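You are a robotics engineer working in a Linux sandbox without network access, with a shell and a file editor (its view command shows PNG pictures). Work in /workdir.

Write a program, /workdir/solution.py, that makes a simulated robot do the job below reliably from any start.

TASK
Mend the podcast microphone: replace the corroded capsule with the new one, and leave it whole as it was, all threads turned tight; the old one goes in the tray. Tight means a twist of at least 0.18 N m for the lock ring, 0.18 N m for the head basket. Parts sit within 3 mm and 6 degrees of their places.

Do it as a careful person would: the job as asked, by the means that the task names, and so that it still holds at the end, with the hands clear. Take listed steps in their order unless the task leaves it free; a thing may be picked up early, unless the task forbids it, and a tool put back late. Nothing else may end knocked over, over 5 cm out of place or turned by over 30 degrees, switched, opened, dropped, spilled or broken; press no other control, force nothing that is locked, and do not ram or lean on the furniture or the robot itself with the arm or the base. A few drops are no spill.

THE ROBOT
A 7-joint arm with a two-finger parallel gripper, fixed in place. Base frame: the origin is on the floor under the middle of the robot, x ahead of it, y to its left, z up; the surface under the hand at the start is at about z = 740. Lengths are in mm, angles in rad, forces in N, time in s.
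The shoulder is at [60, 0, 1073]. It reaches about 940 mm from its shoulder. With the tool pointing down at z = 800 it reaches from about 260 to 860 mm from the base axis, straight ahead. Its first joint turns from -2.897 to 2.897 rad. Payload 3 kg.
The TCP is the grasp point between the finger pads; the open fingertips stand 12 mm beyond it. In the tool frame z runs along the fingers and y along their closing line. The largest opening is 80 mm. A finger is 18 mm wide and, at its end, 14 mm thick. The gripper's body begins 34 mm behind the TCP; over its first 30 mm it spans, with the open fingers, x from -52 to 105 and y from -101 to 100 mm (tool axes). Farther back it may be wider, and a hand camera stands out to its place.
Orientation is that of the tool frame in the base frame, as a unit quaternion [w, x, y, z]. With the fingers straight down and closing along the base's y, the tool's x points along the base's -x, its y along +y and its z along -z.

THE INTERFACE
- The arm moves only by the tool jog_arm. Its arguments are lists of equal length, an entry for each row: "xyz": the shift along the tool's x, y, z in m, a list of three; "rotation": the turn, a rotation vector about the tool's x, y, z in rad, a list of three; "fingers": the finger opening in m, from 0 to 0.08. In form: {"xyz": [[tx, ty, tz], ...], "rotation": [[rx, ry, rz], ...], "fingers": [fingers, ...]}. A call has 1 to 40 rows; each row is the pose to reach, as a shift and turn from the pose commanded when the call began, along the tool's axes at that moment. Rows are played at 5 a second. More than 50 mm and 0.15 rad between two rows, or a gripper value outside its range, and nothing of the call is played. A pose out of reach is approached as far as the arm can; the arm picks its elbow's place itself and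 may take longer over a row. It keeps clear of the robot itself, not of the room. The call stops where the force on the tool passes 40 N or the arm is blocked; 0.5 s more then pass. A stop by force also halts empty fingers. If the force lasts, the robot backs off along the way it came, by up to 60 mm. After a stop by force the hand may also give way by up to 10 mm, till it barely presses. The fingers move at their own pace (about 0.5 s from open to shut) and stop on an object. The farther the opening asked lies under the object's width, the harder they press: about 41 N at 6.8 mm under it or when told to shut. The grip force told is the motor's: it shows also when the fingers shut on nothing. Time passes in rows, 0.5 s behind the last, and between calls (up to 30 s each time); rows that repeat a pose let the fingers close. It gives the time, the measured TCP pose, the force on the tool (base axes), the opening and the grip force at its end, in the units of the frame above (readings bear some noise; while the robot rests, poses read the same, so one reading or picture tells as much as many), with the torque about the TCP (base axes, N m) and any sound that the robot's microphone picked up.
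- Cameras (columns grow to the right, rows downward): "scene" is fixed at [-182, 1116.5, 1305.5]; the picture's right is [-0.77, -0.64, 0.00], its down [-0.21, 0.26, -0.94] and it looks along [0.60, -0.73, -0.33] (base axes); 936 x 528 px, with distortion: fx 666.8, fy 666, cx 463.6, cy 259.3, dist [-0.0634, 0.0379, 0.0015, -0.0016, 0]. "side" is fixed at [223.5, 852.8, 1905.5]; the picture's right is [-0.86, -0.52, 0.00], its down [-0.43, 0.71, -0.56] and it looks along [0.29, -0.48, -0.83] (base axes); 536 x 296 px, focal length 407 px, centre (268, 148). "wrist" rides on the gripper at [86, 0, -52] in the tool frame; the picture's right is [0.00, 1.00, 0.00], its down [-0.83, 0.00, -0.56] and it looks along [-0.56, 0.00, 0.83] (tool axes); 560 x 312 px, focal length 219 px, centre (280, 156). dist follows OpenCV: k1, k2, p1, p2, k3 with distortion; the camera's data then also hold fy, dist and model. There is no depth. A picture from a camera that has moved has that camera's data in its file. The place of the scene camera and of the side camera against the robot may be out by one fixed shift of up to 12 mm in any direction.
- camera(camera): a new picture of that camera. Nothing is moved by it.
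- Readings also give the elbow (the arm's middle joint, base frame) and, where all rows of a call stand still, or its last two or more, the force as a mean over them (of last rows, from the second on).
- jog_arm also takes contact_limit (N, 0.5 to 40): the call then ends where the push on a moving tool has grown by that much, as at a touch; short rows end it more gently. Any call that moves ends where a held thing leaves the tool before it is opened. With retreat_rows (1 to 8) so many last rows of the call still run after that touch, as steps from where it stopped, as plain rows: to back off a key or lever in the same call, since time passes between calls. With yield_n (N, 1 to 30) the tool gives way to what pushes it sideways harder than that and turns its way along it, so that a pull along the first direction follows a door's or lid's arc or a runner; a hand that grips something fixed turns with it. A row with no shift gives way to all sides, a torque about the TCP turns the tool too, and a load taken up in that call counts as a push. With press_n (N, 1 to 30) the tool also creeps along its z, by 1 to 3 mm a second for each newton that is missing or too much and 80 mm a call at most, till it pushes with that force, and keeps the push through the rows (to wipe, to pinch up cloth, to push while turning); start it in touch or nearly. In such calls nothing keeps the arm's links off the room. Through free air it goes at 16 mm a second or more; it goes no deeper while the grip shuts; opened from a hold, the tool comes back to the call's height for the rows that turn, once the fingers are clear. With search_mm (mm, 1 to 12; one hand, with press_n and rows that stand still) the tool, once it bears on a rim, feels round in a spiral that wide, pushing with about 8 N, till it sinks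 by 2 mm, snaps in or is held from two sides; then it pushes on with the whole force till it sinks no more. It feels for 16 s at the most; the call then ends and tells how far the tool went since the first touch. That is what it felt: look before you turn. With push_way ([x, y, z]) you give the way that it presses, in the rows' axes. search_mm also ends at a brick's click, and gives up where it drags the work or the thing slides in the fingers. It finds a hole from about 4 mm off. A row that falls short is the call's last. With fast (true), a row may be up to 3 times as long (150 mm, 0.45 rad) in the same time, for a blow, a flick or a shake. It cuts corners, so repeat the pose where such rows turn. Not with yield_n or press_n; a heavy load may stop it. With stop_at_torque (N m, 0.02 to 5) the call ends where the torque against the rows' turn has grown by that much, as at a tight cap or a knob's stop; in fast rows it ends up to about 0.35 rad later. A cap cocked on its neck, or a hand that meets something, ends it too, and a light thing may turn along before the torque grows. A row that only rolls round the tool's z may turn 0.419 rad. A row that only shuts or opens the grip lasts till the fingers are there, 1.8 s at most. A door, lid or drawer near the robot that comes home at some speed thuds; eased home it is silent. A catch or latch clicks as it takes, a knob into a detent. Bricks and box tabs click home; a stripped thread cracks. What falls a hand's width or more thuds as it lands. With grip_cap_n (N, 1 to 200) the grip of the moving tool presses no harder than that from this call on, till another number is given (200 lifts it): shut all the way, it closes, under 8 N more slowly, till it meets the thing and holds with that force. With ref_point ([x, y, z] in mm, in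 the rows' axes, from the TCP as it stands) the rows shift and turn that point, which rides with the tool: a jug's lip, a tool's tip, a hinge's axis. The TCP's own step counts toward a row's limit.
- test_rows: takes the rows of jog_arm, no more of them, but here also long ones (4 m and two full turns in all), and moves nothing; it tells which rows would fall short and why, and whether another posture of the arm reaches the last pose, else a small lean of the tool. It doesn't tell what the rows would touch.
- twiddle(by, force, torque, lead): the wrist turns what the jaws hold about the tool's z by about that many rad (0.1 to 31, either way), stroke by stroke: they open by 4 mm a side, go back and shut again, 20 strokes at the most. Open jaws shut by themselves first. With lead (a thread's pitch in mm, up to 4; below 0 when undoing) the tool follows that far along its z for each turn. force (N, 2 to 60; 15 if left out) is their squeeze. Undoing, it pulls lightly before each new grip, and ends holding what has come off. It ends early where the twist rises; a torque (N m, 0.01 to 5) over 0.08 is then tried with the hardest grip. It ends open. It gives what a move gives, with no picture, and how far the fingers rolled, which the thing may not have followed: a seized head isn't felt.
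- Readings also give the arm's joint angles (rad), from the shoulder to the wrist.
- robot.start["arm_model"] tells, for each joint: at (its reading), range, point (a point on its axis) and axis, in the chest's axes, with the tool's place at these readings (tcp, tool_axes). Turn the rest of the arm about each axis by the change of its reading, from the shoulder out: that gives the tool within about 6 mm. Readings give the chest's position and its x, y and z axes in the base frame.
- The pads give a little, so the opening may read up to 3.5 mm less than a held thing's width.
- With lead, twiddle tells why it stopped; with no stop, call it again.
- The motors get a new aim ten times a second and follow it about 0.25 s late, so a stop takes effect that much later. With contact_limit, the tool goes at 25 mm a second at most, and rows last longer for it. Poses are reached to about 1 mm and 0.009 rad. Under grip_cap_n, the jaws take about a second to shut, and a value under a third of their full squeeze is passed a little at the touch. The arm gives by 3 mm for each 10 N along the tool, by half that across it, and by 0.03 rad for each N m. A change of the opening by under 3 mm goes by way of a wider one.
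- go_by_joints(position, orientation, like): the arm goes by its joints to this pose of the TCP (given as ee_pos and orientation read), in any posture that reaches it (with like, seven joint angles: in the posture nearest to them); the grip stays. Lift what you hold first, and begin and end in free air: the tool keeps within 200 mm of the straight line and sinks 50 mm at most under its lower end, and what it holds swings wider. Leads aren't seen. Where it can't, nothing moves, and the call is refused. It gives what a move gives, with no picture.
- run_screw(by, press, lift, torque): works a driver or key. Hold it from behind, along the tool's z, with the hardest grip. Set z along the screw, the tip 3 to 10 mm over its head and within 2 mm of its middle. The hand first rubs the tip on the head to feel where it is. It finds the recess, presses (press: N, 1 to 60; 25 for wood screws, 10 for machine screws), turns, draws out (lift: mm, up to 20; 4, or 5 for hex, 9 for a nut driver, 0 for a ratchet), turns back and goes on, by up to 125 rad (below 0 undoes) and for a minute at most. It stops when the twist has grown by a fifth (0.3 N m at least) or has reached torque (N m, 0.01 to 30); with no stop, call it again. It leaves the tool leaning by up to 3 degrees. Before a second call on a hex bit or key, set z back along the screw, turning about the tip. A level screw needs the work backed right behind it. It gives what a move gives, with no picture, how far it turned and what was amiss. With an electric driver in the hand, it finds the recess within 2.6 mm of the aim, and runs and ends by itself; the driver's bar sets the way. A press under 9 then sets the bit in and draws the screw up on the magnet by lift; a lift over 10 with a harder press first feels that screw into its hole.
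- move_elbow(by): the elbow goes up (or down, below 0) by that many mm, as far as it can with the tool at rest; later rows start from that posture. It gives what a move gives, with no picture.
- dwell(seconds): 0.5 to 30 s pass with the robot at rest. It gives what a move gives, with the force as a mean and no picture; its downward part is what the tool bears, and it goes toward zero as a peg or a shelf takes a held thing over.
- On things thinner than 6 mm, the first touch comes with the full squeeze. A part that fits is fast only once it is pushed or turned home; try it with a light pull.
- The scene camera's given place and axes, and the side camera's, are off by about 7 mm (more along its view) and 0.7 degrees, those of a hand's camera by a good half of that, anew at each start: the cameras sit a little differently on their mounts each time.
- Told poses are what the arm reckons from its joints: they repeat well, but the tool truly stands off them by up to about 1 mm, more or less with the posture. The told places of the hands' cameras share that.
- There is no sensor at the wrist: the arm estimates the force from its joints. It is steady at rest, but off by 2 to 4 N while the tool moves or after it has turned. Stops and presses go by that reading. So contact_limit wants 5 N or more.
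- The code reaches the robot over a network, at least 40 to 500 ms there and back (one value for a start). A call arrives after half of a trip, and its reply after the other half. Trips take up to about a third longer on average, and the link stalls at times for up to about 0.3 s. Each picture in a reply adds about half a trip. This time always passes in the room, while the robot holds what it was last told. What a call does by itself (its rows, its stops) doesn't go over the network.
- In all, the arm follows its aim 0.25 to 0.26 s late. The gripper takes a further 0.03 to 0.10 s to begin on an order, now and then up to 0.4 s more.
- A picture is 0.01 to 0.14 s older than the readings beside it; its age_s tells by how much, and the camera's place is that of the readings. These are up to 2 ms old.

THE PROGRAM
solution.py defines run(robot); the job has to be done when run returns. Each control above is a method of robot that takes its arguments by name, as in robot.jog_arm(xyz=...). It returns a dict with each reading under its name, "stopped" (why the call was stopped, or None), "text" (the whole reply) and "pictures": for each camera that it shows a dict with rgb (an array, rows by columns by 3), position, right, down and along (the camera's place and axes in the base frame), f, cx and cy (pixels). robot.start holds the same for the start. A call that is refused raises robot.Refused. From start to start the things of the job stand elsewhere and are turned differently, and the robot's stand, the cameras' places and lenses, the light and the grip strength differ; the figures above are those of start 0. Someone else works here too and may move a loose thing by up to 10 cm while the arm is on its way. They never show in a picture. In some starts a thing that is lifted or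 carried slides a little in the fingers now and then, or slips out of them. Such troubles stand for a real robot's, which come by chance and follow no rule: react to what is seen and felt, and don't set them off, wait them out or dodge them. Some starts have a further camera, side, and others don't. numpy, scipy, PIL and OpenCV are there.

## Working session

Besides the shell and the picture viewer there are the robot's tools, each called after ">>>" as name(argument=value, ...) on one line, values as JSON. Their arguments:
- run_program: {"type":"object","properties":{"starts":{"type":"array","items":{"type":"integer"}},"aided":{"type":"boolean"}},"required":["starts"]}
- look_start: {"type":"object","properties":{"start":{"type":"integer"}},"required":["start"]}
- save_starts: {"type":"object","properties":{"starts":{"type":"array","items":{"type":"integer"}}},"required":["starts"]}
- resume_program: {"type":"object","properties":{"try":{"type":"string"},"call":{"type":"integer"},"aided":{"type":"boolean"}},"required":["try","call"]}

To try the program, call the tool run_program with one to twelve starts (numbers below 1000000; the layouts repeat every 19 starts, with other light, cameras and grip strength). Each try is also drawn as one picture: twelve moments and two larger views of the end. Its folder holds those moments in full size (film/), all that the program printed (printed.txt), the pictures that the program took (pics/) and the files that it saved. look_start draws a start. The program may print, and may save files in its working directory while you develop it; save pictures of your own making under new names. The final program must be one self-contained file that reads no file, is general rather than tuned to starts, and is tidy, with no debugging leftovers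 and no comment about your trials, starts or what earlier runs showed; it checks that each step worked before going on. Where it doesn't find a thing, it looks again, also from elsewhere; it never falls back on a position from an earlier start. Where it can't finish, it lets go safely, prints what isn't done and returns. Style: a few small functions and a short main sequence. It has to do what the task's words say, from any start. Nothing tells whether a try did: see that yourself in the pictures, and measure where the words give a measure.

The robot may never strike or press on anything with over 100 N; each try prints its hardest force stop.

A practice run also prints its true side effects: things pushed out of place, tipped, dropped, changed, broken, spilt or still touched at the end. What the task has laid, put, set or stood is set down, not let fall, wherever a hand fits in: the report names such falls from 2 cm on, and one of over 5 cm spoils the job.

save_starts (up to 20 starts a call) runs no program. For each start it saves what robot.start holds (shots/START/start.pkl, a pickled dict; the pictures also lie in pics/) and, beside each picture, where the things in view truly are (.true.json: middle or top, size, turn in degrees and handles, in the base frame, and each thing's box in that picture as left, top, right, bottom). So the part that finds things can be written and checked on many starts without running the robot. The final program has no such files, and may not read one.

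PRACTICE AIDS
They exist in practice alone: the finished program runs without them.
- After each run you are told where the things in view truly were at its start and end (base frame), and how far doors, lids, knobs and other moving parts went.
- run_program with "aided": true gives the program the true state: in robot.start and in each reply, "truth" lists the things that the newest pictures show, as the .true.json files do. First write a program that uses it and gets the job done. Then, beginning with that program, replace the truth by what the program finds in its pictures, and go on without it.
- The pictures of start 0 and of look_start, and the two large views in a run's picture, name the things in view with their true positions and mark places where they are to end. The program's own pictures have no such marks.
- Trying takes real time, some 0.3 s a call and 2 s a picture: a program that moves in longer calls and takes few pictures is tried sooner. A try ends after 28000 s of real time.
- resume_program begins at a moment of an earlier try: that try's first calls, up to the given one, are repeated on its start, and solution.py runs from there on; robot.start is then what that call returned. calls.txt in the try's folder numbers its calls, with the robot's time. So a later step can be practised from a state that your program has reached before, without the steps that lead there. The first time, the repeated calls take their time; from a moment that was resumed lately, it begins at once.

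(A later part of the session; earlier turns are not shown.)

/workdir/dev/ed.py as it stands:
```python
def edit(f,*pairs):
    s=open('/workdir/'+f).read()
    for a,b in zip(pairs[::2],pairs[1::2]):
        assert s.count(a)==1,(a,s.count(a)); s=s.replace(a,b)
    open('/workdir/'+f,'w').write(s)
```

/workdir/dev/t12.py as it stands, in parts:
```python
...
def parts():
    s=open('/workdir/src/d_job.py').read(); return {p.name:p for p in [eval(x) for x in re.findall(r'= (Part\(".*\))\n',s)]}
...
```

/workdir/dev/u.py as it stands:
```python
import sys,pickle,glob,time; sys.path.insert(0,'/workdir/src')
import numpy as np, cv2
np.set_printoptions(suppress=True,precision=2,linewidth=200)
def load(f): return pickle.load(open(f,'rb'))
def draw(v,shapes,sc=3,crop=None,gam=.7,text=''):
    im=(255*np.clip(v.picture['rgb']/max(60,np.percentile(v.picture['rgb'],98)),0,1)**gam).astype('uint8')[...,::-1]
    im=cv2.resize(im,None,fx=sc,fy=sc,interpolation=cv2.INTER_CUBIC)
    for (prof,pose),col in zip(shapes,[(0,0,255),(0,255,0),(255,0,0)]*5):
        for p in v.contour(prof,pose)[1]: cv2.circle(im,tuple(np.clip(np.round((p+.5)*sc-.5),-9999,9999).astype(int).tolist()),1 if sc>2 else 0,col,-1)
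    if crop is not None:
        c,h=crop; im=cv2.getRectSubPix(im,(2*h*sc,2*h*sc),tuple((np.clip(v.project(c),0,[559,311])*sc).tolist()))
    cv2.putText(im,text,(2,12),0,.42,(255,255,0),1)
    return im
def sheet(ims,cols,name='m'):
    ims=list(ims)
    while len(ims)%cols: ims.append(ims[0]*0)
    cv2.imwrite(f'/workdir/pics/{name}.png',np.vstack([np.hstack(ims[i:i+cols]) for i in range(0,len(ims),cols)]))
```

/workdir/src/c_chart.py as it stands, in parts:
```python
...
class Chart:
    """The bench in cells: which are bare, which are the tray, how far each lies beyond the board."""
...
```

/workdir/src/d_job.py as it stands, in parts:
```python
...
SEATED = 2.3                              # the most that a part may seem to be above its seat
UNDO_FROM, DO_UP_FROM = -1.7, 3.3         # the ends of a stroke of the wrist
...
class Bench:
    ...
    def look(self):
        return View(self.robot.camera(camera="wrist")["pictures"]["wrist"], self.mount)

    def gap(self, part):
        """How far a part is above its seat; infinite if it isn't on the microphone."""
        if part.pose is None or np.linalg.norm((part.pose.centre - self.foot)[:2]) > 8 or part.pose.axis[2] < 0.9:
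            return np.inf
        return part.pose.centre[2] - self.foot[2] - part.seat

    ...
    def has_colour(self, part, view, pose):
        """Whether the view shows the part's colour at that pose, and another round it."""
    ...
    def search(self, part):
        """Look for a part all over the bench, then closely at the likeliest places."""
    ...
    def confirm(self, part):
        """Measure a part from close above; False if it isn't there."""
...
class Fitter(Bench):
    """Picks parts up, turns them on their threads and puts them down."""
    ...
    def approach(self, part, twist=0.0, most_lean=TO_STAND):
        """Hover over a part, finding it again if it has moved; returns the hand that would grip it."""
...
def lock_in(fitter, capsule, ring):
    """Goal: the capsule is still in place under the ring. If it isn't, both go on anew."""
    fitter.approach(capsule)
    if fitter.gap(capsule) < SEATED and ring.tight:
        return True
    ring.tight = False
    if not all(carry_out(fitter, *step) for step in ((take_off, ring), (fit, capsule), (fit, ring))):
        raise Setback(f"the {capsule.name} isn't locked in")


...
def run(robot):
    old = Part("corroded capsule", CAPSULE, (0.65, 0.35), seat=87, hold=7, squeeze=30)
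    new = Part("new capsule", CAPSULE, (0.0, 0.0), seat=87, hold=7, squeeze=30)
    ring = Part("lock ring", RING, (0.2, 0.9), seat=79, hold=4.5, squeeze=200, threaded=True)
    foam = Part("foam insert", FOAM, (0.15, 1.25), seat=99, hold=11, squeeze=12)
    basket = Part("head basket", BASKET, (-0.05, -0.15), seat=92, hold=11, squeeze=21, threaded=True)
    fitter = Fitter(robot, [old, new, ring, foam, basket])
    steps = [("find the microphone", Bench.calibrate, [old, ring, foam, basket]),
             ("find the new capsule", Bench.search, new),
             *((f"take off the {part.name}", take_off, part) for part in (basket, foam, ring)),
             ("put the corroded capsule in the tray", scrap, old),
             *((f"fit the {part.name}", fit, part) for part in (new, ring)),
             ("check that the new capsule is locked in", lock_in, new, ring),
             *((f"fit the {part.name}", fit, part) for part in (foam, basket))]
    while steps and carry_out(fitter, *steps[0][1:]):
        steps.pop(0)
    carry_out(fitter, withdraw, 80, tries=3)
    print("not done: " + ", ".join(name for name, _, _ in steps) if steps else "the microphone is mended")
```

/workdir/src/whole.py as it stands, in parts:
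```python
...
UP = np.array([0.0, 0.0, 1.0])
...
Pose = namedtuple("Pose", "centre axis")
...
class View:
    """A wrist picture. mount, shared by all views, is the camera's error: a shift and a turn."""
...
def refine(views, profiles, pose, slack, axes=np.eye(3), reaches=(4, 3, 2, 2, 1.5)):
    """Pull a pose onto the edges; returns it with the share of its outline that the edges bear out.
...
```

```bash
cd /workdir; cat src/a_vision.py src/b_arm.py src/c_chart.py
```

```text
"""Replace the corroded capsule of a podcast microphone.

The head basket, foam insert and lock ring come off and are stood on the board; the old capsule
goes in the tray; then the new capsule and the three parts go on, and both threads are tightened.

Every part is a solid of revolution, found by matching its outline in wrist pictures.
Lengths are in mm and angles in rad, in the base frame unless said otherwise.
"""
from collections import namedtuple
from itertools import product

import cv2
import numpy as np
from scipy.spatial.transform import Rotation

UP = np.array([0.0, 0.0, 1.0])
TABLE = 740.0

# Profiles: (radius, height) from the bottom up, about a part's middle or the body's foot.
BODY = np.array([(64, 0), (64, 11), (20, 21), (25.5, 30), (25.5, 59.7), (20.6, 60), (20.6, 66),
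                 (14.4, 67), (14.4, 79), (8.5, 79)])
CAPSULE = np.array([(6.3, -18), (6.3, -8), (14, -8), (14, -6), (11, -6), (11, 16.6), (9.6, 18)])
RING = np.array([(15.3, -6), (19, -6), (19, 6), (11.4, 6)])
FOAM = np.array([(11.7, -14), (18, -14), (18, 12.4), (16.4, 14)])
BASKET = np.array([(21.5, -32), (26, -32), (26, -18), (25, -18), (25.3, 24), (24, 28.3), (17, 32)])

Pose = namedtuple("Pose", "centre axis")


# ---------------------------------------------------------------- seeing

def unit(v):
    return v / np.maximum(np.linalg.norm(v, axis=-1, keepdims=True), 1e-9)


def sample(image, pixels):
    """Image values at a two-dimensional array of pixel places; zero outside the image."""
    return cv2.remap(image, pixels.astype(np.float32), None, cv2.INTER_LINEAR)


def outline(profiles, pose, eye):
    """Points and tangents of the rims and flanks that can be seen from eye."""
    to_eye = eye - pose.centre
    side = unit(np.cross(pose.axis, to_eye))
    frame = np.array([np.cross(side, pose.axis), side, pose.axis])
    eye = frame @ to_eye
    rows = []
    for profile in profiles:
        for r, z in profile:
            a = np.linspace(0, 2 * np.pi, int(12 + 1.6 * r), endpoint=False)
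            rows.append(np.c_[r * np.cos(a), r * np.sin(a), z + 0 * a, -np.sin(a), np.cos(a), 0 * a])
        for (r0, z0), (r1, z1) in zip(profile, profile[1:]):
            slope = (r1 - r0) / max(z1 - z0, 1e-6)
            cos = (r0 + slope * (eye[2] - z0)) / eye[0]
            if z1 - z0 > 3 and abs(cos) < 1:
                rise = np.arange(1.0, z1 - z0, 2.0)[:, None]
                for sin in np.sqrt(1 - cos ** 2) * np.array([-1, 1]):
                    way = np.array([slope * cos, slope * sin, 1])
                    rows.append(np.c_[[r0 * cos, r0 * sin, z0] + rise * way, way + 0 * rise])
    points, tangents = np.hsplit(np.vstack(rows), 2)
    rays = points[:, None] + unit(eye - points)[:, None] * np.geomspace(0.5, 130, 36)[:, None]
    radii = np.hypot(rays[..., 0], rays[..., 1])
    inside = [radii < np.interp(rays[..., 2], p[:, 1], p[:, 0], 0, 0) - 0.05 for p in profiles]
    seen = ~np.any(inside, axis=(0, 2))
    return pose.centre + points[seen] @ frame, tangents[seen] @ frame


class View:
    """A wrist picture. mount, shared by all views, is the camera's error: a shift and a turn."""

    def __init__(self, picture, mount):
        self.picture, self.mount = picture, mount
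        self.told = np.array([picture[k] for k in ("right", "down", "along")])
        rgb = cv2.GaussianBlur(picture["rgb"].astype(np.float32), (0, 0), 0.7)
        self.rgb = rgb * np.float32(170 / max(np.percentile(rgb, 90), 10))
        log = np.log(rgb + 4)
        self.tint = np.dstack([log[..., 0] - log[..., 1], log[..., 1] - log[..., 2], log[..., 1]])
        gy, gx = np.gradient(np.sqrt(self.rgb + 10), axis=(0, 1))
        grain = np.dstack([t.sum(2) for t in (gx * gx - gy * gy, 2 * gx * gy, gx * gx + gy * gy)])
        grain = cv2.GaussianBlur(grain, (0, 0), 0.7)
        self.grain = grain / (grain[..., 2:] + 0.1)

    @property
    def eye(self):
        return self.picture["position"] + self.mount[:3] @ self.told

    def project(self, points):
        q = (points - self.eye) @ self.told.T @ Rotation.from_rotvec(self.mount[3:]).as_matrix()
        f, cx, cy = (self.picture[k] for k in ("f", "cx", "cy"))
        return f * q[..., :2] / np.maximum(q[..., 2:], 1) + [cx, cy]

    def shows(self, pixels):
        """Which pixels lie in the picture and clear of the open fingers."""
        across, down = np.moveaxis(pixels / self.rgb.shape[1::-1] - 0.5, -1, 0)
        fingers = (down > 0.2) & (abs(across) > 0.13) & (abs(across) < 0.12 + 0.55 * down)
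        return (abs(across) < 0.49) & (abs(down) < 0.485) & ~fingers

    def contour(self, profiles, pose):
        """The outline's points, their pixels, and its normals in the picture."""
        points, tangents = outline(profiles, pose, self.eye)
        pixels = self.project(points)
        return points, pixels, unit(self.project(points + 0.5 * tangents) - pixels)[:, ::-1] * [1, -1]

    def likeness(self, profiles, axis, centres):
        """How well the picture's edges run along the outline, for each of some nearby centres."""
        middle = centres.mean(0)
        points, _, normals = (values[::2] for values in self.contour(profiles, Pose(middle, axis)))
        nx, ny = normals.T
        grain = sample(self.grain, self.project(points - middle + centres[:, None]))
        return (grain[..., 0] @ (nx * nx - ny * ny) + grain[..., 1] @ (2 * nx * ny)) / len(points)

    def misfit(self, profiles, pose, reach):
        """Pixels from the outline to the nearest edges, their weights, and their
        derivatives by a shift and turn of the pose and of the mount."""
        points, pixels, normals = self.contour(profiles, pose)
        steps = np.arange(-reach - 0.75, reach + 0.8, 0.25)
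        lines = pixels[:, None] + steps[:, None] * normals[:, None]
        colours = sum(sample(self.rgb, lines + k * normals[:, None, ::-1] * [1, -1]) for k in (-1, 0, 1)) / 3
        slopes, steps = np.linalg.norm(colours[:, 6:] - colours[:, :-6], axis=2), steps[4:-4]
        peaks = slopes[:, 1:-1] * (slopes[:, 1:-1] >= np.maximum(slopes[:, 2:], slopes[:, :-2]))
        best = (peaks * np.exp(-0.5 * (steps / reach) ** 2)).argmax(1)
        strength = peaks[np.arange(len(best)), best] ** 2
        nudged = self.project(points[:, None] + 0.1 * np.eye(3)) - pixels[:, None]
        by_shift = (nudged * normals[:, None]).sum(2) / 0.1
        derivatives = np.c_[by_shift, np.cross(points - pose.centre, by_shift),
                            -by_shift @ self.told.T, np.cross(by_shift, points - self.eye) @ self.told.T]
        return steps[best], self.shows(pixels) * strength / (strength + 100), derivatives


def refine(views, profiles, pose, slack, axes=np.eye(3), reaches=(4, 3, 2, 2, 1.5)):
    """Pull a pose onto the edges; returns it with the share of its outline that the edges bear out.

    slack tells how far it may shift along and turn about axes; six further values free the mount.
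    """
    scale = np.diag(np.r_[slack, np.zeros(12 - len(slack))])
    scale[:6] = np.kron(np.eye(2), axes) @ scale[:6]
    total = np.zeros(12)
    for reach in reaches:
        gaps, weights, derivatives = map(np.concatenate, zip(*(v.misfit(profiles, pose, reach) for v in views)))
        derivatives, step = derivatives @ scale, np.zeros(12)
        for width in reach * np.array([1, 0.5, 0.3, 0.3]):
            trust = weights / (1 + ((gaps - derivatives @ step) / width) ** 2)
            weighted = derivatives.T * trust / 4
            step = np.linalg.solve(weighted @ derivatives + np.eye(12), weighted @ gaps - total)
        total += step
        change = scale @ step
        pose = Pose(pose.centre + change[:3], unit(pose.axis + np.cross(change[3:6], pose.axis)))
        views[0].mount += change[6:]
    return pose, np.mean(weights * np.exp(-0.5 * ((gaps - derivatives @ step) / 0.7) ** 2))


def matches(views, profiles, guesses):
    """Poses that suit the views, the best first. guesses are pairs of an axis and many centres."""
    found = []
    for axis, centres in guesses:
        patches = np.round((centres - centres.mean(0)) / 70) @ [1, 1e2, 1e4]
        for patch in np.unique(patches):
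            near = centres[patches == patch]
            seeing = [v for v in views if v.shows(v.project(near.mean(0))) or len(views) == 1]
            seeing = sorted(seeing, key=lambda v: np.linalg.norm(v.eye - near[0]))[:3]
            if seeing:
                scores = sum(v.likeness(profiles, axis, near) for v in seeing) / (len(seeing) + 0.3)
                found.append((scores.max(), Pose(near[scores.argmax()], axis)))
    return sorted(found, key=lambda item: -item[0])


# ---------------------------------------------------------------- moving

Hand = namedtuple("Hand", "tcp yaw lean")
CAMERA, SIGHT = np.array([86.0, 0.0, -52.0]), np.array([-0.56, 0.0, 0.83])    # in the tool frame


class Setback(Exception):
    """Something didn't go as planned; the step may look again and retry."""


def heading(v):
    return np.arctan2(v[1], v[0])


def towards(angle):
    return np.array([np.cos(angle), np.sin(angle), 0.0])


def attitude(yaw, lean):
    """Tool axes: fingers down and the camera looking towards yaw; a positive lean raises the camera."""
    return Rotation.from_euler("ZY", [yaw, lean]).as_matrix() * [-1, 1, -1]


def raised(hand, by):
    return hand._replace(tcp=hand.tcp + by * UP)


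def aimed(point, distance, yaw, lean=0.0):
    """The hand whose camera looks at point from that far."""
    return Hand(point - attitude(yaw, lean) @ (CAMERA + distance * SIGHT), yaw, lean)


class Arm:
    """The robot's controls, in terms of hand poses."""

    def __init__(self, robot):
        self.robot, self.state, self.opening = robot, robot.start, 80.0
        self.shoulder = np.add(robot.start["chest position"], robot.start["arm_model"]["point"][0])

    @property
    def tcp(self):
        return np.array(self.state["ee_pos"], float)

    @property
    def axes(self):
        return Rotation.from_quat(np.roll(self.state["orientation"], -1)).as_matrix()

    @property
    def width(self):
        return self.state["gripper_width"]

    @property
    def hand(self):
        axes = self.axes
        return Hand(self.tcp, heading(axes[:, 1]) - np.pi / 2, np.arctan2(axes[2, 0], -axes[2, 2]))

    def bearing(self, point):
        return heading(point - self.shoulder)

    def radius(self, points):
        return np.linalg.norm((points - self.shoulder)[..., :2], axis=-1)

    def around(self, bearing, radius, height, twist=0.0):
        """An upright hand at that bearing and radius from the shoulder."""
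        return Hand(np.r_[self.shoulder[:2], height] + radius * towards(bearing), bearing + twist, 0.0)

    def twist(self, hand):
        """Yaw against the arm's bearing, counted within the range of the last joint."""
        return (hand.yaw - self.bearing(hand.tcp) + 2.35) % (2 * np.pi) - 2.35

    def reaches(self, hand):
        """Whether the wrist is at a fair distance from the shoulder, and the last joint within its range."""
        along = attitude(hand.yaw, hand.lean)[:, 2]
        flange = hand.tcp - 207 * along - self.shoulder
        wrist = np.hypot(flange @ along, np.linalg.norm(np.cross(flange, along)) - 88)
        twist = self.twist(hand) - min(hand.lean, 0) * np.sin(self.twist(hand))
        return 240 < wrist < 712 and -1.8 < twist < 3.4 - 0.25 * max(hand.lean, 0)

    def forearm(self, hand):
        """Points on the underside of the wrist and of the forearm's end."""
        flange = hand.tcp - 207 * attitude(hand.yaw, hand.lean)[:, 2]
        points = [(back, side, 70 - abs(back - 90) / 5) for back in range(0, 181, 45) for side in (-45, 0, 45)]
        return flange + points @ attitude(self.bearing(flange), 0).T

    def strain(self, hand):
        """Leaning sideways comes easiest, and pointing outwards near the base hardest."""
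        outwards = attitude(hand.yaw, hand.lean)[:, 2] @ towards(self.bearing(hand.tcp))
        return 0.3 * abs(outwards) + 4 * max(0, outwards - max(0, self.radius(hand.tcp) / 450 - 1))

    def jog(self, shifts, turns, **options):
        """Play rows; False if they were stopped."""
        self.state = self.robot.jog_arm(xyz=(shifts / 1000).tolist(), rotation=np.array(turns).tolist(),
                                        fingers=[self.opening / 1000] * len(shifts), **options)
        if "left the tool" in (self.state["stopped"] or ""):
            raise Setback("it slipped out of the fingers")
        return not self.state["stopped"]

    def move(self, goal, step=40.0, **options):
        """Go straight to goal by at most step a row; False if stopped on the way."""
        start = self.hand
        turn = self.bearing(goal.tcp) + self.twist(goal) - self.bearing(start.tcp) - self.twist(start)
        shift, tilt = goal.tcp - start.tcp, goal.lean - start.lean
        count = int(max(np.linalg.norm(shift) / step, np.hypot(turn, tilt) / 0.13)) + 1
        shares = np.r_[np.arange(1, count + 1) / count, 1]
        for chunk in np.array_split(shares, max(count // 40, int(np.hypot(turn, tilt) / 2.8)) + 1):
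            turns = [self.axes.T @ attitude(start.yaw + s * turn, start.lean + s * tilt) for s in chunk]
            shifts = (start.tcp + chunk[:, None] * shift - self.tcp) @ self.axes
            if not self.jog(shifts, Rotation.from_matrix(turns).as_rotvec(), **options):
                return False
        return True

    def go(self, goal, step=40.0, within=6.0, **options):
        """Move through free air, and correct till the hand is that near to goal."""
        for _ in range(3):
            self.move(goal, step, **options)
            miss = np.linalg.norm((self.tcp - goal.tcp) * [1, 1, 0.5])
            if miss < within:
                return
            if any(word in (self.state["stopped"] or "") for word in ("blocked", "passed")):
                raise Setback("something is in the arm's way")
        if miss > 3:
            if not self.state["stopped"]:
                self.straighten()
            raise Setback("the hand couldn't get where it was sent")

    def straighten(self):
        """Rise into free air, and bring the joints back to a posture like the first."""
        self.move(raised(self.hand, max(0, TABLE + 250 - self.tcp[2])), 15)
        if self.tcp[2] > TABLE + 180:
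            home = self.around(self.bearing(self.tcp), 555, TABLE + 360)
            self.move(home._replace(yaw=home.yaw + self.twist(self.hand)), 15)
            orientation = np.roll(Rotation.from_matrix(attitude(home.yaw, 0)).as_quat(), 1)
            self.state = self.robot.go_by_joints(position=home.tcp.tolist(), orientation=orientation.tolist(),
                                                 like=self.robot.start["joint angles"])

    def roll(self, angle, advance=0.0, step=0.3, **options):
        """Turn about the tool's axis, clockwise seen from above; False if stopped."""
        shares = np.linspace(0, 1, int(abs(angle) / step) + 2)[1:, None]
        return self.jog(shares * advance * UP, shares * angle * UP, **options)

    def fingers(self, opening, **options):
        self.opening = min(opening, 80.0)
        self.jog(np.zeros((3, 3)), np.zeros((3, 3)), **options)

    def rest(self):
        self.state = self.robot.dwell(seconds=1)


# ---------------------------------------------------------------- the bench from above

CELL = 2.5
TRAY_AREA = 110 * 90


def distance_to(mask):
    """How far each cell is from the nearest one of the mask."""
    return CELL * cv2.distanceTransform(np.uint8(~mask), cv2.DIST_L2, 5)


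def without_specks(mask, size):
    return cv2.morphologyEx(np.uint8(mask), cv2.MORPH_OPEN, np.ones((size, size)))


def largest_patch(mask):
    """The rectangle round the largest piece of a mask, as a mask."""
    contours = cv2.findContours(without_specks(mask, 3), cv2.RETR_EXTERNAL, cv2.CHAIN_APPROX_SIMPLE)[0]
    filled = np.zeros(mask.shape, np.uint8)
    if contours:
        corners = cv2.boxPoints(cv2.minAreaRect(max(contours, key=cv2.contourArea)))
        cv2.fillConvexPoly(filled, np.int32(np.round(corners)), 1)
    return filled > 0


class Chart:
    """The bench in cells: which are bare, which are the tray, how far each lies beyond the board."""

    def __init__(self, views, foot):
        steps = np.arange(-640, 640, CELL)
        self.points = foot + np.dstack(np.meshgrid(steps, steps, [0.0]))
        pixels = [np.float32(view.project(self.points)) for view in views]
        seen = np.array([v.shows(p) for v, p in zip(views, pixels)])
        tints = np.array([sample(v.tint, p) for v, p in zip(views, pixels)])
        smooth = seen & [sample(v.grain, p)[..., 2] < 0.5 for v, p in zip(views, pixels)]

        def like(region):
            usual = np.median(tints[smooth & region], axis=0)
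            votes = smooth & (abs(tints - usual) < [0.1, 0.13, 0.9]).all(-1)
            return cv2.medianBlur(np.uint8(2 * votes.sum(0) > seen.sum(0)), 3) > 0, usual

        board, self.board_tint = like(abs(self.away(foot) - 85) < 10)
        self.beyond = distance_to(largest_patch(board))
        table, _ = like((self.beyond > 15) & (self.beyond < 60))
        self.bare = np.where(self.beyond > 0, without_specks(table, 13) > 0, board)
        self.clearance = distance_to(~self.bare)
        self.floor = np.where(self.beyond > 10, TABLE, foot[2])
        self.tray = None
        for view in views:
            self.spot_tray(view)

    def away(self, point):
        return np.linalg.norm((self.points - point)[..., :2], axis=-1)

    def cells(self, points):
        index = np.clip(np.round((points - self.points[0, 0]) / CELL).astype(int), 0, len(self.points) - 1)
        return index[..., 1], index[..., 0]

    def spot_tray(self, view):
        """Note where the red tray is, if the view shows all of it."""
        tint = sample(view.tint, view.project(self.points + 18 * UP)) - self.board_tint
        tray = largest_patch((tint[..., 0] > 0.45) & (tint[..., 1] < 0.15) & (self.beyond < 120))
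        whole = 0.85 < tray.sum() * CELL ** 2 / TRAY_AREA < 1.3
        if whole:
            self.tray = tray
        return whole

    def tray_floor(self):
        return self.points[self.tray].mean(0) + 4 * UP

    def in_the_open(self, point):
        """Whether a point is on or at the board, or on the bare table."""
        return self.beyond[self.cells(point)] < 40 or self.bare[self.cells(point)]

    def in_tray(self, point):
        return distance_to(~self.tray)[self.cells(point)] > 12
```

```bash
cd /workdir; cat dev/t23.py; ls; ls tries 2>/dev/null | tail -50; sed -n 276,286p src/d_job.py
```

```text
from t12 import *
# is the capsule seen under the fitted ring?
orf=refine; Q=[]; whole.refine=lambda *a:(Q.append(orf(*a)),Q[-1])[1]
for d in sorted(sum((glob.glob(f'../runs/{a}_*') for a in sys.argv[1:]),[])):
    L=open(f'{d}/log.txt').read(); m=re.search(r'lock ring is tight[\s\S]*?REC confirm p(\d+)',L)
    if not m: continue
    r=load(f'{d}/p{int(m[1]):03d}_confirm.pkl'); P=parts(); b=Fitter(R,list(P.values())); b.mount=r['mount']; b.foot=r['foot']
    for n,p in r['poses'].items(): P[n].pose=p and Pose(*p)
    sv=[load(f) for f in sorted(glob.glob(f'{d}/p*_survey.pkl'))[:8]]; b.chart=Chart([View(x['pictures']['wrist'],b.mount) for x in sv],sv[0]['foot'])
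    b.look=lambda:View(r['pictures']['wrist'],b.mount); del Q[:]; c=P['new capsule']; ok=b.confirm(c)
    print(d[8:],ok,'%.1f'%b.gap(c),np.array([q[1] for q in Q[-2:]]),r['T']['new capsule']['centre'][2],end=' | ')
build.sh
dev
pics
runs
shots
solution.py
src
start0
summ.py
        return self.look_from(self.choose(
            (height / 200 - lean - 4 * np.cos(yaw - way), aimed(point, height / np.cos(0.6 - lean), yaw, lean))
            for yaw, lean, height in stands))

    def inspect(self, part, point):
        """Look for a part near a point, from two sides that the microphone doesn't hide."""
        distance = np.linalg.norm((point - self.foot)[:2])
        way = heading(self.foot - point) if 30 < distance < 150 else self.arm.bearing(point)
        views = [self.look_at(point, way + side) for side in (-0.8, 0.8)]
        guesses = self.at_rest(part, self.chart.away(point) < 30)
        if distance < 30:
```

```bash
cd /workdir/dev; ls ../runs | tail -30 | tr '\n' ' '; cat > t24.py <<'E'
from t12 import *
orf=refine; Q=[]; whole.refine=lambda *a:(Q.append(orf(*a)),Q[-1])[1]
for d in sorted(sum((glob.glob(f'../runs/{a}_*') for a in sys.argv[1:]),[])):
    try: L=open(f'{d}/log.txt').read()
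    except Exception: continue
    m=re.search(r'lock ring is tight[\s\S]*?REC confirm p(\d+)',L)
    if not m: continue
    r=load(f'{d}/p{int(m[1]):03d}_confirm.pkl'); P=parts(); b=Fitter(R,list(P.values())); b.mount=r['mount']; b.foot=r['foot']
    for n,p in r['poses'].items(): P[n].pose=p and Pose(*p)
    sv=[load(f) for f in sorted(glob.glob(f'{d}/p*_survey.pkl'))[:8]]; b.chart=Chart([View(x['pictures']['wrist'],b.mount) for x in sv],sv[0]['foot'])
    v=View(r['pictures']['wrist'],b.mount); b.look=lambda:v; del Q[:]; c=P['new capsule']; p0=c.pose; ok=b.confirm(c); g=b.gap(c); q=np.array([q[1] for q in Q[-2:]])
    crown=np.array([(11,-2),(11,16.6),(9.6,18)])
    pose,s=orf([v],[crown],Pose(b.foot+87*UP,UP),[1,1,2,0,0,0])
    print(d[8:],ok,'%.1f'%g,q,'crown %.2f'%s,(pose.centre-b.foot-87*UP).round(1),b.has_colour(c,v,pose),r['T']['new capsule']['centre'][2])
E
python3 t24.py 032 033 034 035 036
```

```text
032_start40 032_start44 032_start46 032_start47 032_start48 032_start49 032_start50 032_start51 032_start52 032_start53 032_start54 032_start55 033_start19 033_start20 033_start22 033_start23 033_start25 033_start26 033_start29 033_start32 034_start1 035_start20 036_start20 036_start23 036_start27 036_start28 036_start31 036_start35 036_start36 036_start37 032_start40 True -0.4 [0.36 0.43] crown 0.56 [-0.1  0.2 -0.1] True 841.0
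032_start44 True 0.1 [0.43 0.48] crown 0.67 [0.  0.1 0.1] True 841.0
032_start46 True 0.0 [0.35 0.42] crown 0.65 [ 0.3 -0.3  0.1] True 841.0
032_start47 True 0.3 [0.39 0.44] crown 0.62 [ 0.2 -0.   0.5] True 841.0
032_start48 True -0.0 [0.37 0.45] crown 0.57 [0.1 0.  0.1] True 841.0
032_start49 True 0.6 [0.3 0.4] crown 0.53 [-0.3  0.1  0.6] True 841.0
032_start50 True -0.1 [0.42 0.45] crown 0.60 [-0.   0.1  0. ] True 841.0
032_start51 True -0.3 [0.31 0.41] crown 0.48 [-0.4  0.1 -0. ] True 841.0
032_start52 True 0.0 [0.35 0.41] crown 0.55 [-0.1 -0.   0.1] True 841.0
032_start53 True -0.0 [0.45 0.47] crown 0.70 [0.  0.  0.1] True 841.0
032_start54 True -0.6 [0.39 0.46] crown 0.68 [0.2 0.  0.6] True 841.0
032_start55 True -1.1 [0.36 0.47] crown 0.61 [-0.1  0.2 -0.5] True 841.0
033_start19 True 0.6 [0.37 0.45] crown 0.66 [-0.3 -0.   0.5] True 841.0
033_start22 True 0.6 [0.42 0.46] crown 0.70 [ 0.  -0.3  0.4] True 841.0
033_start25 True -0.1 [0.38 0.45] crown 0.59 [-0.1  0.2 -0. ] True 841.0
033_start26 True 0.5 [0.36 0.48] crown 0.65 [-0.2  0.3  0.3] True 841.0
033_start29 True 0.3 [0.41 0.48] crown 0.71 [-0.2  0.2  0.2] True 841.0
033_start32 True 1.4 [0.41 0.43] crown 0.67 [-0.2  0.2  1.3] True 841.0
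036_start20 True -0.8 [0.35 0.4 ] crown 0.52 [-0.   0.2 -0. ] True 841.0
036_start23 True 2.1 [0.35 0.41] crown 0.56 [-0.  -0.3  1.4] True 841.0
036_start27 True 0.6 [0.37 0.47] crown 0.62 [ 0.2 -0.3  0.4] True 841.0
036_start28 False -0.2 [0.18 0.2 ] crown 0.28 [ 0.   0.3 -0.5] False 767.0
036_start31 True -0.2 [0.3  0.41] crown 0.47 [-0.  -0.3 -0.1] True 841.0
036_start37 True 0.7 [0.37 0.48] crown 0.69 [ 0.2 -0.3  0.3] True 841.0
```

```bash
cd /workdir/dev; python3 - <<'E'
from ed import edit
edit('src/a_vision.py',"RING = np.array(","CROWN = np.array([(11, -2), (11, 16.6), (9.6, 18)])       # what the lock ring leaves in sight of a capsule\nRING = np.array(")
edit('src/d_job.py',"for name, _, _ in steps","for name, *_ in steps",
'''    """Goal: the capsule is still in place under the ring. If it isn't, both go on anew."""
    fitter.approach(capsule)
    if fitter.gap(capsule) < SEATED and ring.tight:
        return True
''','''    """Goal: the capsule stands out of the tight ring. If it doesn't, both go on anew."""
    fitter.approach(ring, DO_UP_FROM)
    seated = Pose(fitter.foot + capsule.seat * UP, UP)
    _, support = refine([fitter.look()], [CROWN], seated, [1, 1, 2, 0, 0, 0])
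    if support > 0.35 and ring.tight:
        return True
''')
E
cd ..; sh build.sh dev/hooks.py; awk 'length>115' src/whole.py
```

```text
1133 solution.py
```

>>> run_program(starts=[35,36,28,27,22,44], aided=true)

```text
start 35: the program ran to its end; ended at 5120 s after 1974 calls; force stops 0; side effects: none; picture: runs/037_start35/film.png
truly, at the start (base frame, mm): new capsule middle [340.0, 727.0, 753.0], turned 50.0 degrees; head basket middle [615.0, 417.0, 846.0], turned -45.0 degrees; tray top [820.0, 212.0, 758.0], turned -45.0 degrees; podcast microphone middle [615.0, 417.0, 793.0], turned -45.0 degrees; beige kit board middle [651.0, 453.0, 753.0], turned -45.0 degrees
truly, at the end (base frame, mm): new capsule middle [340.0, 727.0, 753.0], turned 50.0 degrees; foam insert middle [270.0, 527.0, 754.0], turned 167.0 degrees; lock ring middle [735.0, 318.0, 760.0], turned 171.0 degrees; head basket middle [516.0, 577.0, 786.0], turned -162.0 degrees; corroded capsule middle [822.0, 213.0, 776.0], turned -55.0 degrees; tray top [820.0, 212.0, 758.0], turned -45.0 degrees; podcast microphone middle [615.0, 417.0, 793.0], turned -45.0 degrees; beige kit board middle [651.0, 453.0, 753.0], turned -45.0 degrees; microphone leaflet middle [827.0, 680.0, 873.0], turned -46.0 degrees; red scrap tray middle [820.0, 212.0, 765.0], turned -45.0 degrees
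the new capsule is nowhere to be seen; the hand couldn't get where it was sent; the new capsule is nowhere to be seen; the hand couldn't get where it was sent; the hand couldn't get where it was sent; the new capsule is nowhere to be seen; the foam insert is nowhere to be seen; the fingers missed the new capsule; the hand couldn't get where it was sent; the new capsule can't be made out; the new capsule is nowhere to be seen; the hand couldn't get where it was sent; not done: fit the new capsule, fit the lock ring, check that the new capsule is locked in, fit the foam insert, fit the head basket

start 36: the program ran to its end; ended at 720 s after 404 calls; force stops 0; side effects: none; picture: runs/037_start36/film.png
truly, at the start (base frame, mm): new capsule middle [735.0, 577.0, 772.0], turned 38.0 degrees; head basket middle [680.0, 210.0, 846.0], turned -90.0 degrees; tray top [680.0, -80.0, 758.0], turned -90.0 degrees
truly, at the end (base frame, mm): new capsule middle [679.0, 209.0, 841.0], turned -77.0 degrees; head basket middle [680.0, 210.0, 846.0], turned 134.0 degrees; corroded capsule middle [679.0, -80.0, 776.0], turned -104.0 degrees; tray top [680.0, -80.0, 758.0], turned -90.0 degrees; podcast microphone middle [680.0, 210.0, 793.0], turned -90.0 degrees; beige kit board middle [730.0, 210.0, 753.0], turned -90.0 degrees; microphone leaflet middle [1001.0, 267.0, 873.0], turned -88.0 degrees; red scrap tray middle [680.0, -80.0, 765.0], turned -90.0 degrees
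the microphone is mended

start 28: the program ran to its end; ended at 686 s after 393 calls; force stops 0; side effects: none; picture: runs/037_start28/film.png
truly, at the start (base frame, mm): new capsule middle [516.0, 619.0, 772.0], turned 45.0 degrees; head basket middle [530.0, 410.0, 846.0], turned -90.0 degrees; tray top [530.0, 120.0, 758.0], turned -90.0 degrees
truly, at the end (base frame, mm): new capsule middle [531.0, 411.0, 841.0], turned 23.0 degrees; head basket middle [531.0, 410.0, 846.0], turned 126.0 degrees; corroded capsule middle [532.0, 121.0, 776.0], turned -103.0 degrees; tray top [530.0, 120.0, 758.0], turned -90.0 degrees; podcast microphone middle [531.0, 410.0, 793.0], turned -90.0 degrees; beige kit board middle [580.0, 410.0, 753.0], turned -90.0 degrees; microphone leaflet middle [854.0, 449.0, 873.0], turned -88.0 degrees; red scrap tray middle [530.0, 120.0, 765.0], turned -90.0 degrees
the microphone is mended

start 27: the program ran to its end; ended at 871 s after 429 calls; force stops 0; side effects: none; picture: runs/037_start27/film.png
truly, at the start (base frame, mm): new capsule middle [507.0, 718.0, 753.0], turned 5.0 degrees; head basket middle [530.0, 310.0, 846.0], turned -90.0 degrees; tray top [530.0, 20.0, 758.0], turned -90.0 degrees; podcast microphone middle [530.0, 310.0, 793.0], turned -90.0 degrees; beige kit board middle [580.0, 310.0, 753.0], turned -90.0 degrees; red scrap tray middle [530.0, 20.0, 765.0], turned -90.0 degrees
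truly, at the end (base frame, mm): new capsule middle [530.0, 310.0, 841.0], turned 175.0 degrees; head basket middle [530.0, 309.0, 846.0], turned 138.0 degrees; corroded capsule middle [531.0, 20.0, 776.0], turned -121.0 degrees; tray top [530.0, 20.0, 758.0], turned -90.0 degrees; podcast microphone middle [530.0, 309.0, 793.0], turned -90.0 degrees; beige kit board middle [580.0, 310.0, 753.0], turned -90.0 degrees; microphone leaflet middle [856.0, 337.0, 873.0], turned -87.0 degrees; red scrap tray middle [530.0, 20.0, 765.0], turned -90.0 degrees
the microphone is mended

start 22: the program ran to its end; ended at 747 s after 405 calls; force stops 0; side effects: none; picture: runs/037_start22/film.png
truly, at the start (base frame, mm): new capsule middle [682.0, 613.0, 772.0], turned 151.0 degrees; head basket middle [630.0, 360.0, 846.0], turned -90.0 degrees; tray top [630.0, 70.0, 758.0], turned -90.0 degrees; red scrap tray middle [630.0, 70.0, 765.0], turned -90.0 degrees; folded yellow t-shirt middle [863.0, -160.0, 777.0], turned -89.0 degrees; folded yellow t-shirt middle [872.0, -167.0, 756.0], turned -91.0 degrees; pile board middle [870.0, -165.0, 743.0], turned -90.0 degrees
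truly, at the end (base frame, mm): new capsule middle [630.0, 359.0, 841.0], turned 47.0 degrees; head basket middle [629.0, 360.0, 846.0], turned 138.0 degrees; corroded capsule middle [630.0, 69.0, 776.0], turned -115.0 degrees; tray top [630.0, 70.0, 758.0], turned -90.0 degrees; podcast microphone middle [629.0, 360.0, 793.0], turned -90.0 degrees; beige kit board middle [680.0, 360.0, 753.0], turned -90.0 degrees; red scrap tray middle [630.0, 70.0, 765.0], turned -90.0 degrees; microphone leaflet middle [955.0, 461.0, 873.0], turned -93.0 degrees
the microphone is mended

start 44: the program ran to its end; ended at 730 s after 401 calls; force stops 0; side effects: none; picture: runs/037_start44/film.png
truly, at the start (base frame, mm): new capsule middle [668.0, 489.0, 772.0], turned 91.0 degrees; head basket middle [630.0, 360.0, 846.0], turned -90.0 degrees; tray top [630.0, 70.0, 758.0], turned -90.0 degrees; red scrap tray middle [630.0, 70.0, 765.0], turned -90.0 degrees
truly, at the end (base frame, mm): new capsule middle [631.0, 360.0, 841.0], turned 85.0 degrees; head basket middle [631.0, 360.0, 846.0], turned 139.0 degrees; corroded capsule middle [631.0, 70.0, 776.0], turned -115.0 degrees; tray top [630.0, 70.0, 758.0], turned -90.0 degrees; podcast microphone middle [631.0, 360.0, 793.0], turned -90.0 degrees; beige kit board middle [680.0, 360.0, 753.0], turned -90.0 degrees; red scrap tray middle [630.0, 70.0, 765.0], turned -90.0 degrees; microphone leaflet middle [967.0, 321.0, 873.0], turned -94.0 degrees
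the microphone is mended
```

```bash
cd /workdir; cat dev/lg.sh; grep -n "setback\|search\|MOVED" runs/037_start35/log.txt | head -60; head -120 runs/037_start35/log.txt | cut -c1-220
```

```text
grep -v -E "choose|track_mic|check_hold|-> H| confirm [a-z]+ [a-z]+$" /workdir/runs/$1/log.txt | sed -E 's/\[[0-9. ]+\] true/true/; s/  +/ /g' | cut -c1-${2:-170}
4:  26.8 search new capsule
47:setback: the new capsule is nowhere to be seen
48: 154.1 search new capsule
80:setback: the hand couldn't get where it was sent
81: 265.2 search new capsule
124:setback: the new capsule is nowhere to be seen
125: 395.7 search new capsule
136:setback: the hand couldn't get where it was sent
137: 455.0 search new capsule
168:setback: the hand couldn't get where it was sent
169: 564.0 search new capsule
213:setback: the new capsule is nowhere to be seen
214: 704.8 search new capsule
331: 966.9 search foam insert
375:setback: the foam insert is nowhere to be seen
377:1089.2 search foam insert
478:1314.8 search new capsule
533:1455.7 search new capsule
584:setback: the fingers missed the new capsule
598:1617.9 search new capsule
613:setback: the hand couldn't get where it was sent
615:1692.5 search new capsule
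670:1830.5 search new capsule
725:1973.5 search new capsule
780:setback: the new capsule can't be made out
782:2122.4 search new capsule
826:setback: the new capsule is nowhere to be seen
828:2242.2 search new capsule
839:setback: the hand couldn't get where it was sent
841:2311.2 search new capsule
896:2442.9 search new capsule
951:2590.3 search new capsule
1006:setback: the new capsule can't be made out
1008:2731.1 search new capsule
1063:2864.9 search new capsule
1118:2998.8 search new capsule
1173:setback: the new capsule can't be made out
1175:3144.4 search new capsule
1229:3275.2 search new capsule
1247:setback: the hand couldn't get where it was sent
1249:3353.6 search new capsule
1304:3490.6 search new capsule
1358:3621.7 search new capsule
1413:setback: the new capsule can't be made out
1415:3786.7 search new capsule
1470:3934.3 search new capsule
1525:4105.2 search new capsule
1579:setback: the new capsule can't be made out
1581:4260.4 search new capsule
1636:4393.5 search new capsule
1647:setback: the hand couldn't get where it was sent
1649:4468.0 search new capsule
1700:setback: the fingers missed the new capsule
1714:4648.8 search new capsule
1768:4804.2 search new capsule
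1823:setback: the new capsule can't be made out
1825:4956.0 search new capsule
1876:setback: the fingers missed the new capsule
   0.0 calibrate .
   0.0 find_microphone .
       mic [614.67 417.74 754.6 ] 0.56 ([615.0, 417.0, 793.0], 0) [ 4.45  1.02 -0.83 -0.06  0.41  0.13]
  26.8 search new capsule
  26.8 survey
  51.5 inspect new capsule [339.7 725.2 753.1]
  51.5 choose .
       -> H([292.2 710.4 902.2] tw-0.95 l0.00) 
  73.5 choose .
       -> H([355.9 678.3 902.2] tw0.74 l0.00) 
       REC inspect p18 new capsule None sup None [0.41 0.42 0.23 0.25 0.2  0.21 0.3  0.3  0.31 0.3  0.42 0.42 0.27 0.3  0.21 0.23 0.26 0.27 0.21 0.2  0.29 0.29 0.15 0.2 ] true ([340.0, 727.0, 753.0], 97)
  79.3 inspect new capsule [409.7 615.2 772.6]
  79.3 choose .
       -> H([360.6 607.6 921.7] tw-0.96 l0.00) 
  85.3 choose .
       -> H([418.7 566.4 921.7] tw0.75 l0.00) 
       REC inspect p20 new capsule None sup None [0.36 0.36 0.31 0.32 0.3  0.36 0.33 0.34 0.34 0.35 0.32 0.34 0.27 0.32 0.23 0.23 0.24 0.25 0.24 0.23 0.3  0.3  0.26 0.27] true ([340.0, 727.0, 753.0], 97)
       REC inspect p20 new capsule None sup None [0.32 0.33 0.3  0.3  0.31 0.3  0.32 0.35 0.32 0.35 0.3  0.34 0.33 0.37 0.23 0.27 0.32 0.39 0.32 0.34 0.27 0.32 0.33 0.36] true ([340.0, 727.0, 753.0], 97)
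  89.1 inspect new capsule [619.7 470.2 781.3]
  89.1 choose .
       -> H([659.  500.6 930.4] tw3.10 l0.00) 
  98.0 choose .
       -> H([585.1 505.9 930.4] tw-1.57 l0.00) 
       REC inspect p22 new capsule None sup None [0.22 0.23 0.19 0.2  0.18 0.19 0.19 0.2  0.15 0.17 0.16 0.18 0.18 0.22 0.17 0.19 0.2  0.23 0.16 0.17 0.14 0.17 0.18 0.19] true ([340.0, 727.0, 753.0], 97)
       REC inspect p22 new capsule None sup None [0.25 0.24 0.21 0.23 0.16 0.18 0.21 0.21 0.19 0.18 0.17 0.18 0.23 0.23 0.18 0.19 0.19 0.18 0.17 0.19 0.13 0.18 0.2  0.19] true ([340.0, 727.0, 753.0], 97)
 107.1 inspect new capsule [874.7 170.2 767.7]
 107.1 choose .
       -> H([830.9 193.8 916.8] tw-0.74 l0.00) 
 116.5 choose .
       -> H([844.  131.1 916.8] tw0.74 l0.00) 
       REC inspect p24 new capsule None sup None [0.23 0.25 0.28 0.29 0.23 0.23 0.22 0.21 0.2  0.22 0.28 0.3  0.21 0.25 0.2  0.22 0.18 0.22 0.19 0.2  0.2  0.2  0.18 0.18] true ([340.0, 727.0, 753.0], 97)
       REC inspect p24 new capsule None sup None [0.28 0.22 0.21 0.25 0.23 0.25 0.22 0.23 0.23 0.23 0.23 0.24 0.28 0.29 0.2  0.21 0.18 0.19 0.24 0.22 0.23 0.23 0.25 0.24] true ([340.0, 727.0, 753.0], 97)
 121.0 inspect new capsule [844.7 135.2 767.7]
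 121.0 choose .
       -> H([807.6 168.4 916.8] tw-0.95 l0.00) 
 130.3 choose .
       -> H([812.6  97.2 916.8] tw0.74 l0.00) 
       REC inspect p26 new capsule None sup None [0.26 0.28 0.19 0.21 0.22 0.21 0.21 0.24 0.27 0.28 0.25 0.31 0.25 0.24 0.25 0.34 0.21 0.23 0.26 0.27 0.24 0.25 0.21 0.21] true ([340.0, 727.0, 753.0], 97)
       REC inspect p26 new capsule None sup None [0.23 0.27 0.24 0.29 0.27 0.24 0.27 0.26 0.2  0.33 0.24 0.28 0.25 0.3  0.29 0.28 0.25 0.27 0.24 0.28 0.25 0.26 0.26 0.28] true ([340.0, 727.0, 753.0], 97)
 135.2 inspect new capsule [614.7 417.7 851.6]
 135.2 choose .
       -> H([ 566.6  430.3 1000.7] tw-0.96 l0.00) 
 143.2 choose .
       -> H([ 603.6  369.3 1000.7] tw0.75 l0.00) 
       REC inspect p28 new capsule None sup None [0.21 0.23] true ([340.0, 727.0, 753.0], 97)
       REC inspect p28 new capsule None sup None [0.26 0.28 0.25 0.26 0.26 0.25 0.22 0.26 0.27 0.27 0.29 0.28 0.28 0.31 0.28 0.28 0.24 0.24 0.26 0.3  0.27 0.28 0.25 0.27] true ([340.0, 727.0, 753.0], 97)
setback: the new capsule is nowhere to be seen
 154.1 search new capsule
 154.1 survey
 176.5 inspect new capsule [147.2 817.7 753.1]
 176.5 choose .
       -> H([105.2 791.1 902.2] tw-0.95 l0.00) 
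 201.1 choose .
       -> H([175.  776.6 902.2] tw0.74 l0.00) 
       REC inspect p38 new capsule None sup None [0.17 0.21 0.18 0.19 0.26 0.28 0.24 0.24 0.17 0.19 0.18 0.18 0.22 0.24 0.18 0.18 0.16 0.19 0.17 0.19 0.21 0.22 0.22 0.23] true ([340.0, 727.0, 753.0], 97)
       REC inspect p38 new capsule None sup None [0.25 0.23 0.2  0.19 0.25 0.25 0.21 0.21 0.2  0.21 0.22 0.22 0.2  0.22 0.22 0.18 0.23 0.23 0.17 0.21 0.19 0.2  0.19 0.21] true ([340.0, 727.0, 753.0], 97)
 207.0 inspect new capsule [404.7 625.2 767.7]
 207.0 choose .
       -> H([355.7 617.  916.8] tw-0.96 l0.00) 
 218.2 choose .
       -> H([414.4 576.5 916.8] tw0.75 l0.00) 
       REC inspect p40 new capsule None sup None [0.36 0.33 0.32 0.34 0.33 0.33 0.33 0.34 0.32 0.35 0.27 0.28 0.3  0.32 0.22 0.24 0.25 0.29 0.25 0.26 0.23 0.26 0.28 0.28] true ([340.0, 727.0, 753.0], 97)
       REC inspect p40 new capsule None sup None [0.25 0.31 0.23 0.31 0.32 0.34 0.26 0.31 0.26 0.28 0.33 0.34 0.35 0.35 0.25 0.27 0.34 0.34 0.37 0.43 0.27 0.27 0.28 0.26] true ([340.0, 727.0, 753.0], 97)
 223.0 inspect new capsule [782.2 262.7 767.7]
 223.0 choose .
       -> H([739.8 288.8 916.8] tw-0.95 l0.00) 
 232.2 choose .
       -> H([757.4 219.7 916.8] tw0.74 l0.00) 
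       REC inspect p42 new capsule None sup None [0.26 0.28 0.23 0.25 0.22 0.24 0.23 0.29 0.23 0.3  0.2  0.25 0.2  0.21 0.15 0.17 0.19 0.25 0.17 0.19 0.24 0.25 0.23 0.24] true ([340.0, 727.0, 753.0], 97)
       REC inspect p42 new capsule None sup None [0.19 0.23 0.26 0.28 0.25 0.19 0.23 0.25 0.24 0.23 0.21 0.21 0.21 0.21 0.2  0.19 0.22 0.24 0.23 0.29 0.24 0.26 0.2  0.23] true ([340.0, 727.0, 753.0], 97)
 237.1 inspect new capsule [ 909.7 -164.8  753.1]
 237.1 choose .
       -> H([867.  -82.7 916. ] tw-0.99 l-0.15) 
 247.2 choose .
       -> H([ 839.5 -224.9  916. ] tw0.99 l-0.15) 
 251.7    move 15 H([ 845.1 -192.2  917. ] tw0.56 l-0.15) F [-1.4, 0.6, -0.7] Tz 0.18 w 80.0 0.0  ['out of reach, approached as far as the arm can: row 12 (row 12: joint 1 at its end (1 is a'] ELBOW [386.1, 10.0, 1088.8]
 252.5    move 4 H([ 845.  -192.9  916.6] tw0.58 l-0.15) F [0.8, -1.0, -0.6] Tz 0.26 w 80.0 0.0  ['out of reach, approached as far as the arm can: row 1 (row 1: joint 1 at its end (1 is at '] ELBOW [386.0, 9.0, 1089.1] [
 253.3    move 4 H([ 843.8 -194.5  916.9] tw0.60 l-0.15) F [0.7, -0.8, 1.3] Tz 0.17 w 80.0 0.1  ['out of reach, approached as far as the arm can: row 1 (row 1: joint 1 at its end (1 is at '] ELBOW [386.0, 9.0, 1089.1] [-
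 254.2    move 6 H([ 843.3 -193.7  926.6] tw0.60 l-0.15) F [0.7, -0.4, -1.4] Tz 0.18 w 80.0 0.0  ['out of reach, approached as far as the arm can: row 1 (row 1: joint 1 at its end (1 is at '] ELBOW [385.0, 9.8, 1098.9] [
setback: the hand couldn't get where it was sent
 265.2 search new capsule
 265.2 survey
 287.3 inspect new capsule [ 27.2 697.7 753.1]
 287.3 choose .
       -> H([-10.3 665.1 902.2] tw-0.96 l0.00) 
 309.5 choose .
       -> H([ 60.9 661.3 902.2] tw0.75 l0.00) 
       REC inspect p53 new capsule None sup None [0.2  0.27 0.17 0.19 0.19 0.2  0.17 0.18 0.25 0.21 0.21 0.22 0.17 0.19 0.18 0.19 0.19 0.19 0.16 0.21 0.17 0.19 0.15 0.17] true ([340.0, 727.0, 753.0], 97)
       REC inspect p53 new capsule None sup None [0.23 0.21 0.2  0.2  0.21 0.22 0.22 0.26 0.18 0.18 0.2  0.3  0.21 0.21 0.22 0.22 0.2  0.25 0.19 0.19 0.19 0.24 0.2  0.27] true ([340.0, 727.0, 753.0], 97)
 315.4 inspect new capsule [ 77.2 742.7 753.1]
 315.4 choose .
       -> H([ 37.5 712.8 902.2] tw-0.95 l0.00) 
 325.7 choose .
       -> H([108.3 704.  902.2] tw0.75 l0.00) 
       REC inspect p55 new capsule None sup None [0.17 0.19 0.18 0.21 0.17 0.2  0.19 0.19 0.17 0.19 0.2  0.2  0.16 0.17 0.18 0.18 0.18 0.2  0.16 0.17 0.15 0.16 0.15 0.17] true ([340.0, 727.0, 753.0], 97)
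       REC inspect p55 new capsule None sup None [0.18 0.2  0.2  0.25 0.2  0.18 0.17 0.17 0.18 0.2  0.18 0.18 0.16 0.16 0.16 0.17 0.18 0.18 0.2  0.21 0.17 0.19 0.17 0.19] true ([340.0, 727.0, 753.0], 97)
 331.6 inspect new capsule [127.2 782.7 758. ]
 331.6 choose .
       -> H([ 85.7 755.3 907.1] tw-0.95 l0.00) 
 341.6 choose .
       -> H([155.8 742.1 907.1] tw0.74 l0.00) 
       REC inspect p57 new capsule None sup None [0.15 0.18 0.16 0.18 0.2  0.19 0.18 0.19 0.15 0.18 0.24 0.26 0.19 0.19 0.15 0.19 0.16 0.16 0.17 0.17 0.18 0.22 0.17 0.19] true ([340.0, 727.0, 753.0], 97)
       REC inspect p57 new capsule None sup None [0.22 0.25 0.2  0.2  0.18 0.23 0.2  0.17 0.17 0.19 0.16 0.2  0.2  0.19 0.18 0.18 0.21 0.21 0.17 0.19 0.18 0.18 0.19 0.2 ] true ([340.0, 727.0, 753.0], 97)
 347.5 inspect new capsule [147.2 812.7 753.1]
 347.5 choose .
       -> H([105.2 786.2 902.2] tw-0.95 l0.00) 
 357.6 choose .
       -> H([174.9 771.5 902.2] tw0.74 l0.00) 
       REC inspect p59 new capsule None sup None [0.2  0.22 0.19 0.21 0.28 0.28 0.24 0.25 0.21 0.24 0.19 0.18 0.21 0.21 0.2  0.22 0.17 0.19 0.16 0.17 0.22 0.21 0.26 0.3 ] true ([340.0, 727.0, 753.0], 97)
       REC inspect p59 new capsule None sup None [0.21 0.22 0.26 0.28 0.2  0.2  0.19 0.23 0.2  0.22 0.21 0.21 0.2  0.21 0.2  0.21 0.21 0.23 0.22 0.24 0.25 0.24 0.24 0.25] true ([340.0, 727.0, 753.0], 97)
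 363.5 inspect new capsule [339.7 725.2 753.1]
 363.5 choose .
       -> H([292.2 710.4 902.2] tw-0.95 l0.00) 
 374.2 choose .
       -> H([355.9 678.3 902.2] tw0.74 l0.00) 
       REC inspect p61 new capsule None sup None [0.28 0.33 0.4  0.42 0.25 0.28 0.22 0.27 0.33 0.31 0.25 0.29 0.21 0.22 0.21 0.23 0.24 0.25 0.24 0.25 0.21 0.26 0.28 0.29] true ([340.0, 727.0, 753.0], 97)
 380.1 inspect new capsule [614.7 417.7 851.6]
 380.1 choose .
       -> H([ 566.6  430.3 1000.7] tw-0.96 l0.00) 
 386.6 choose .
```

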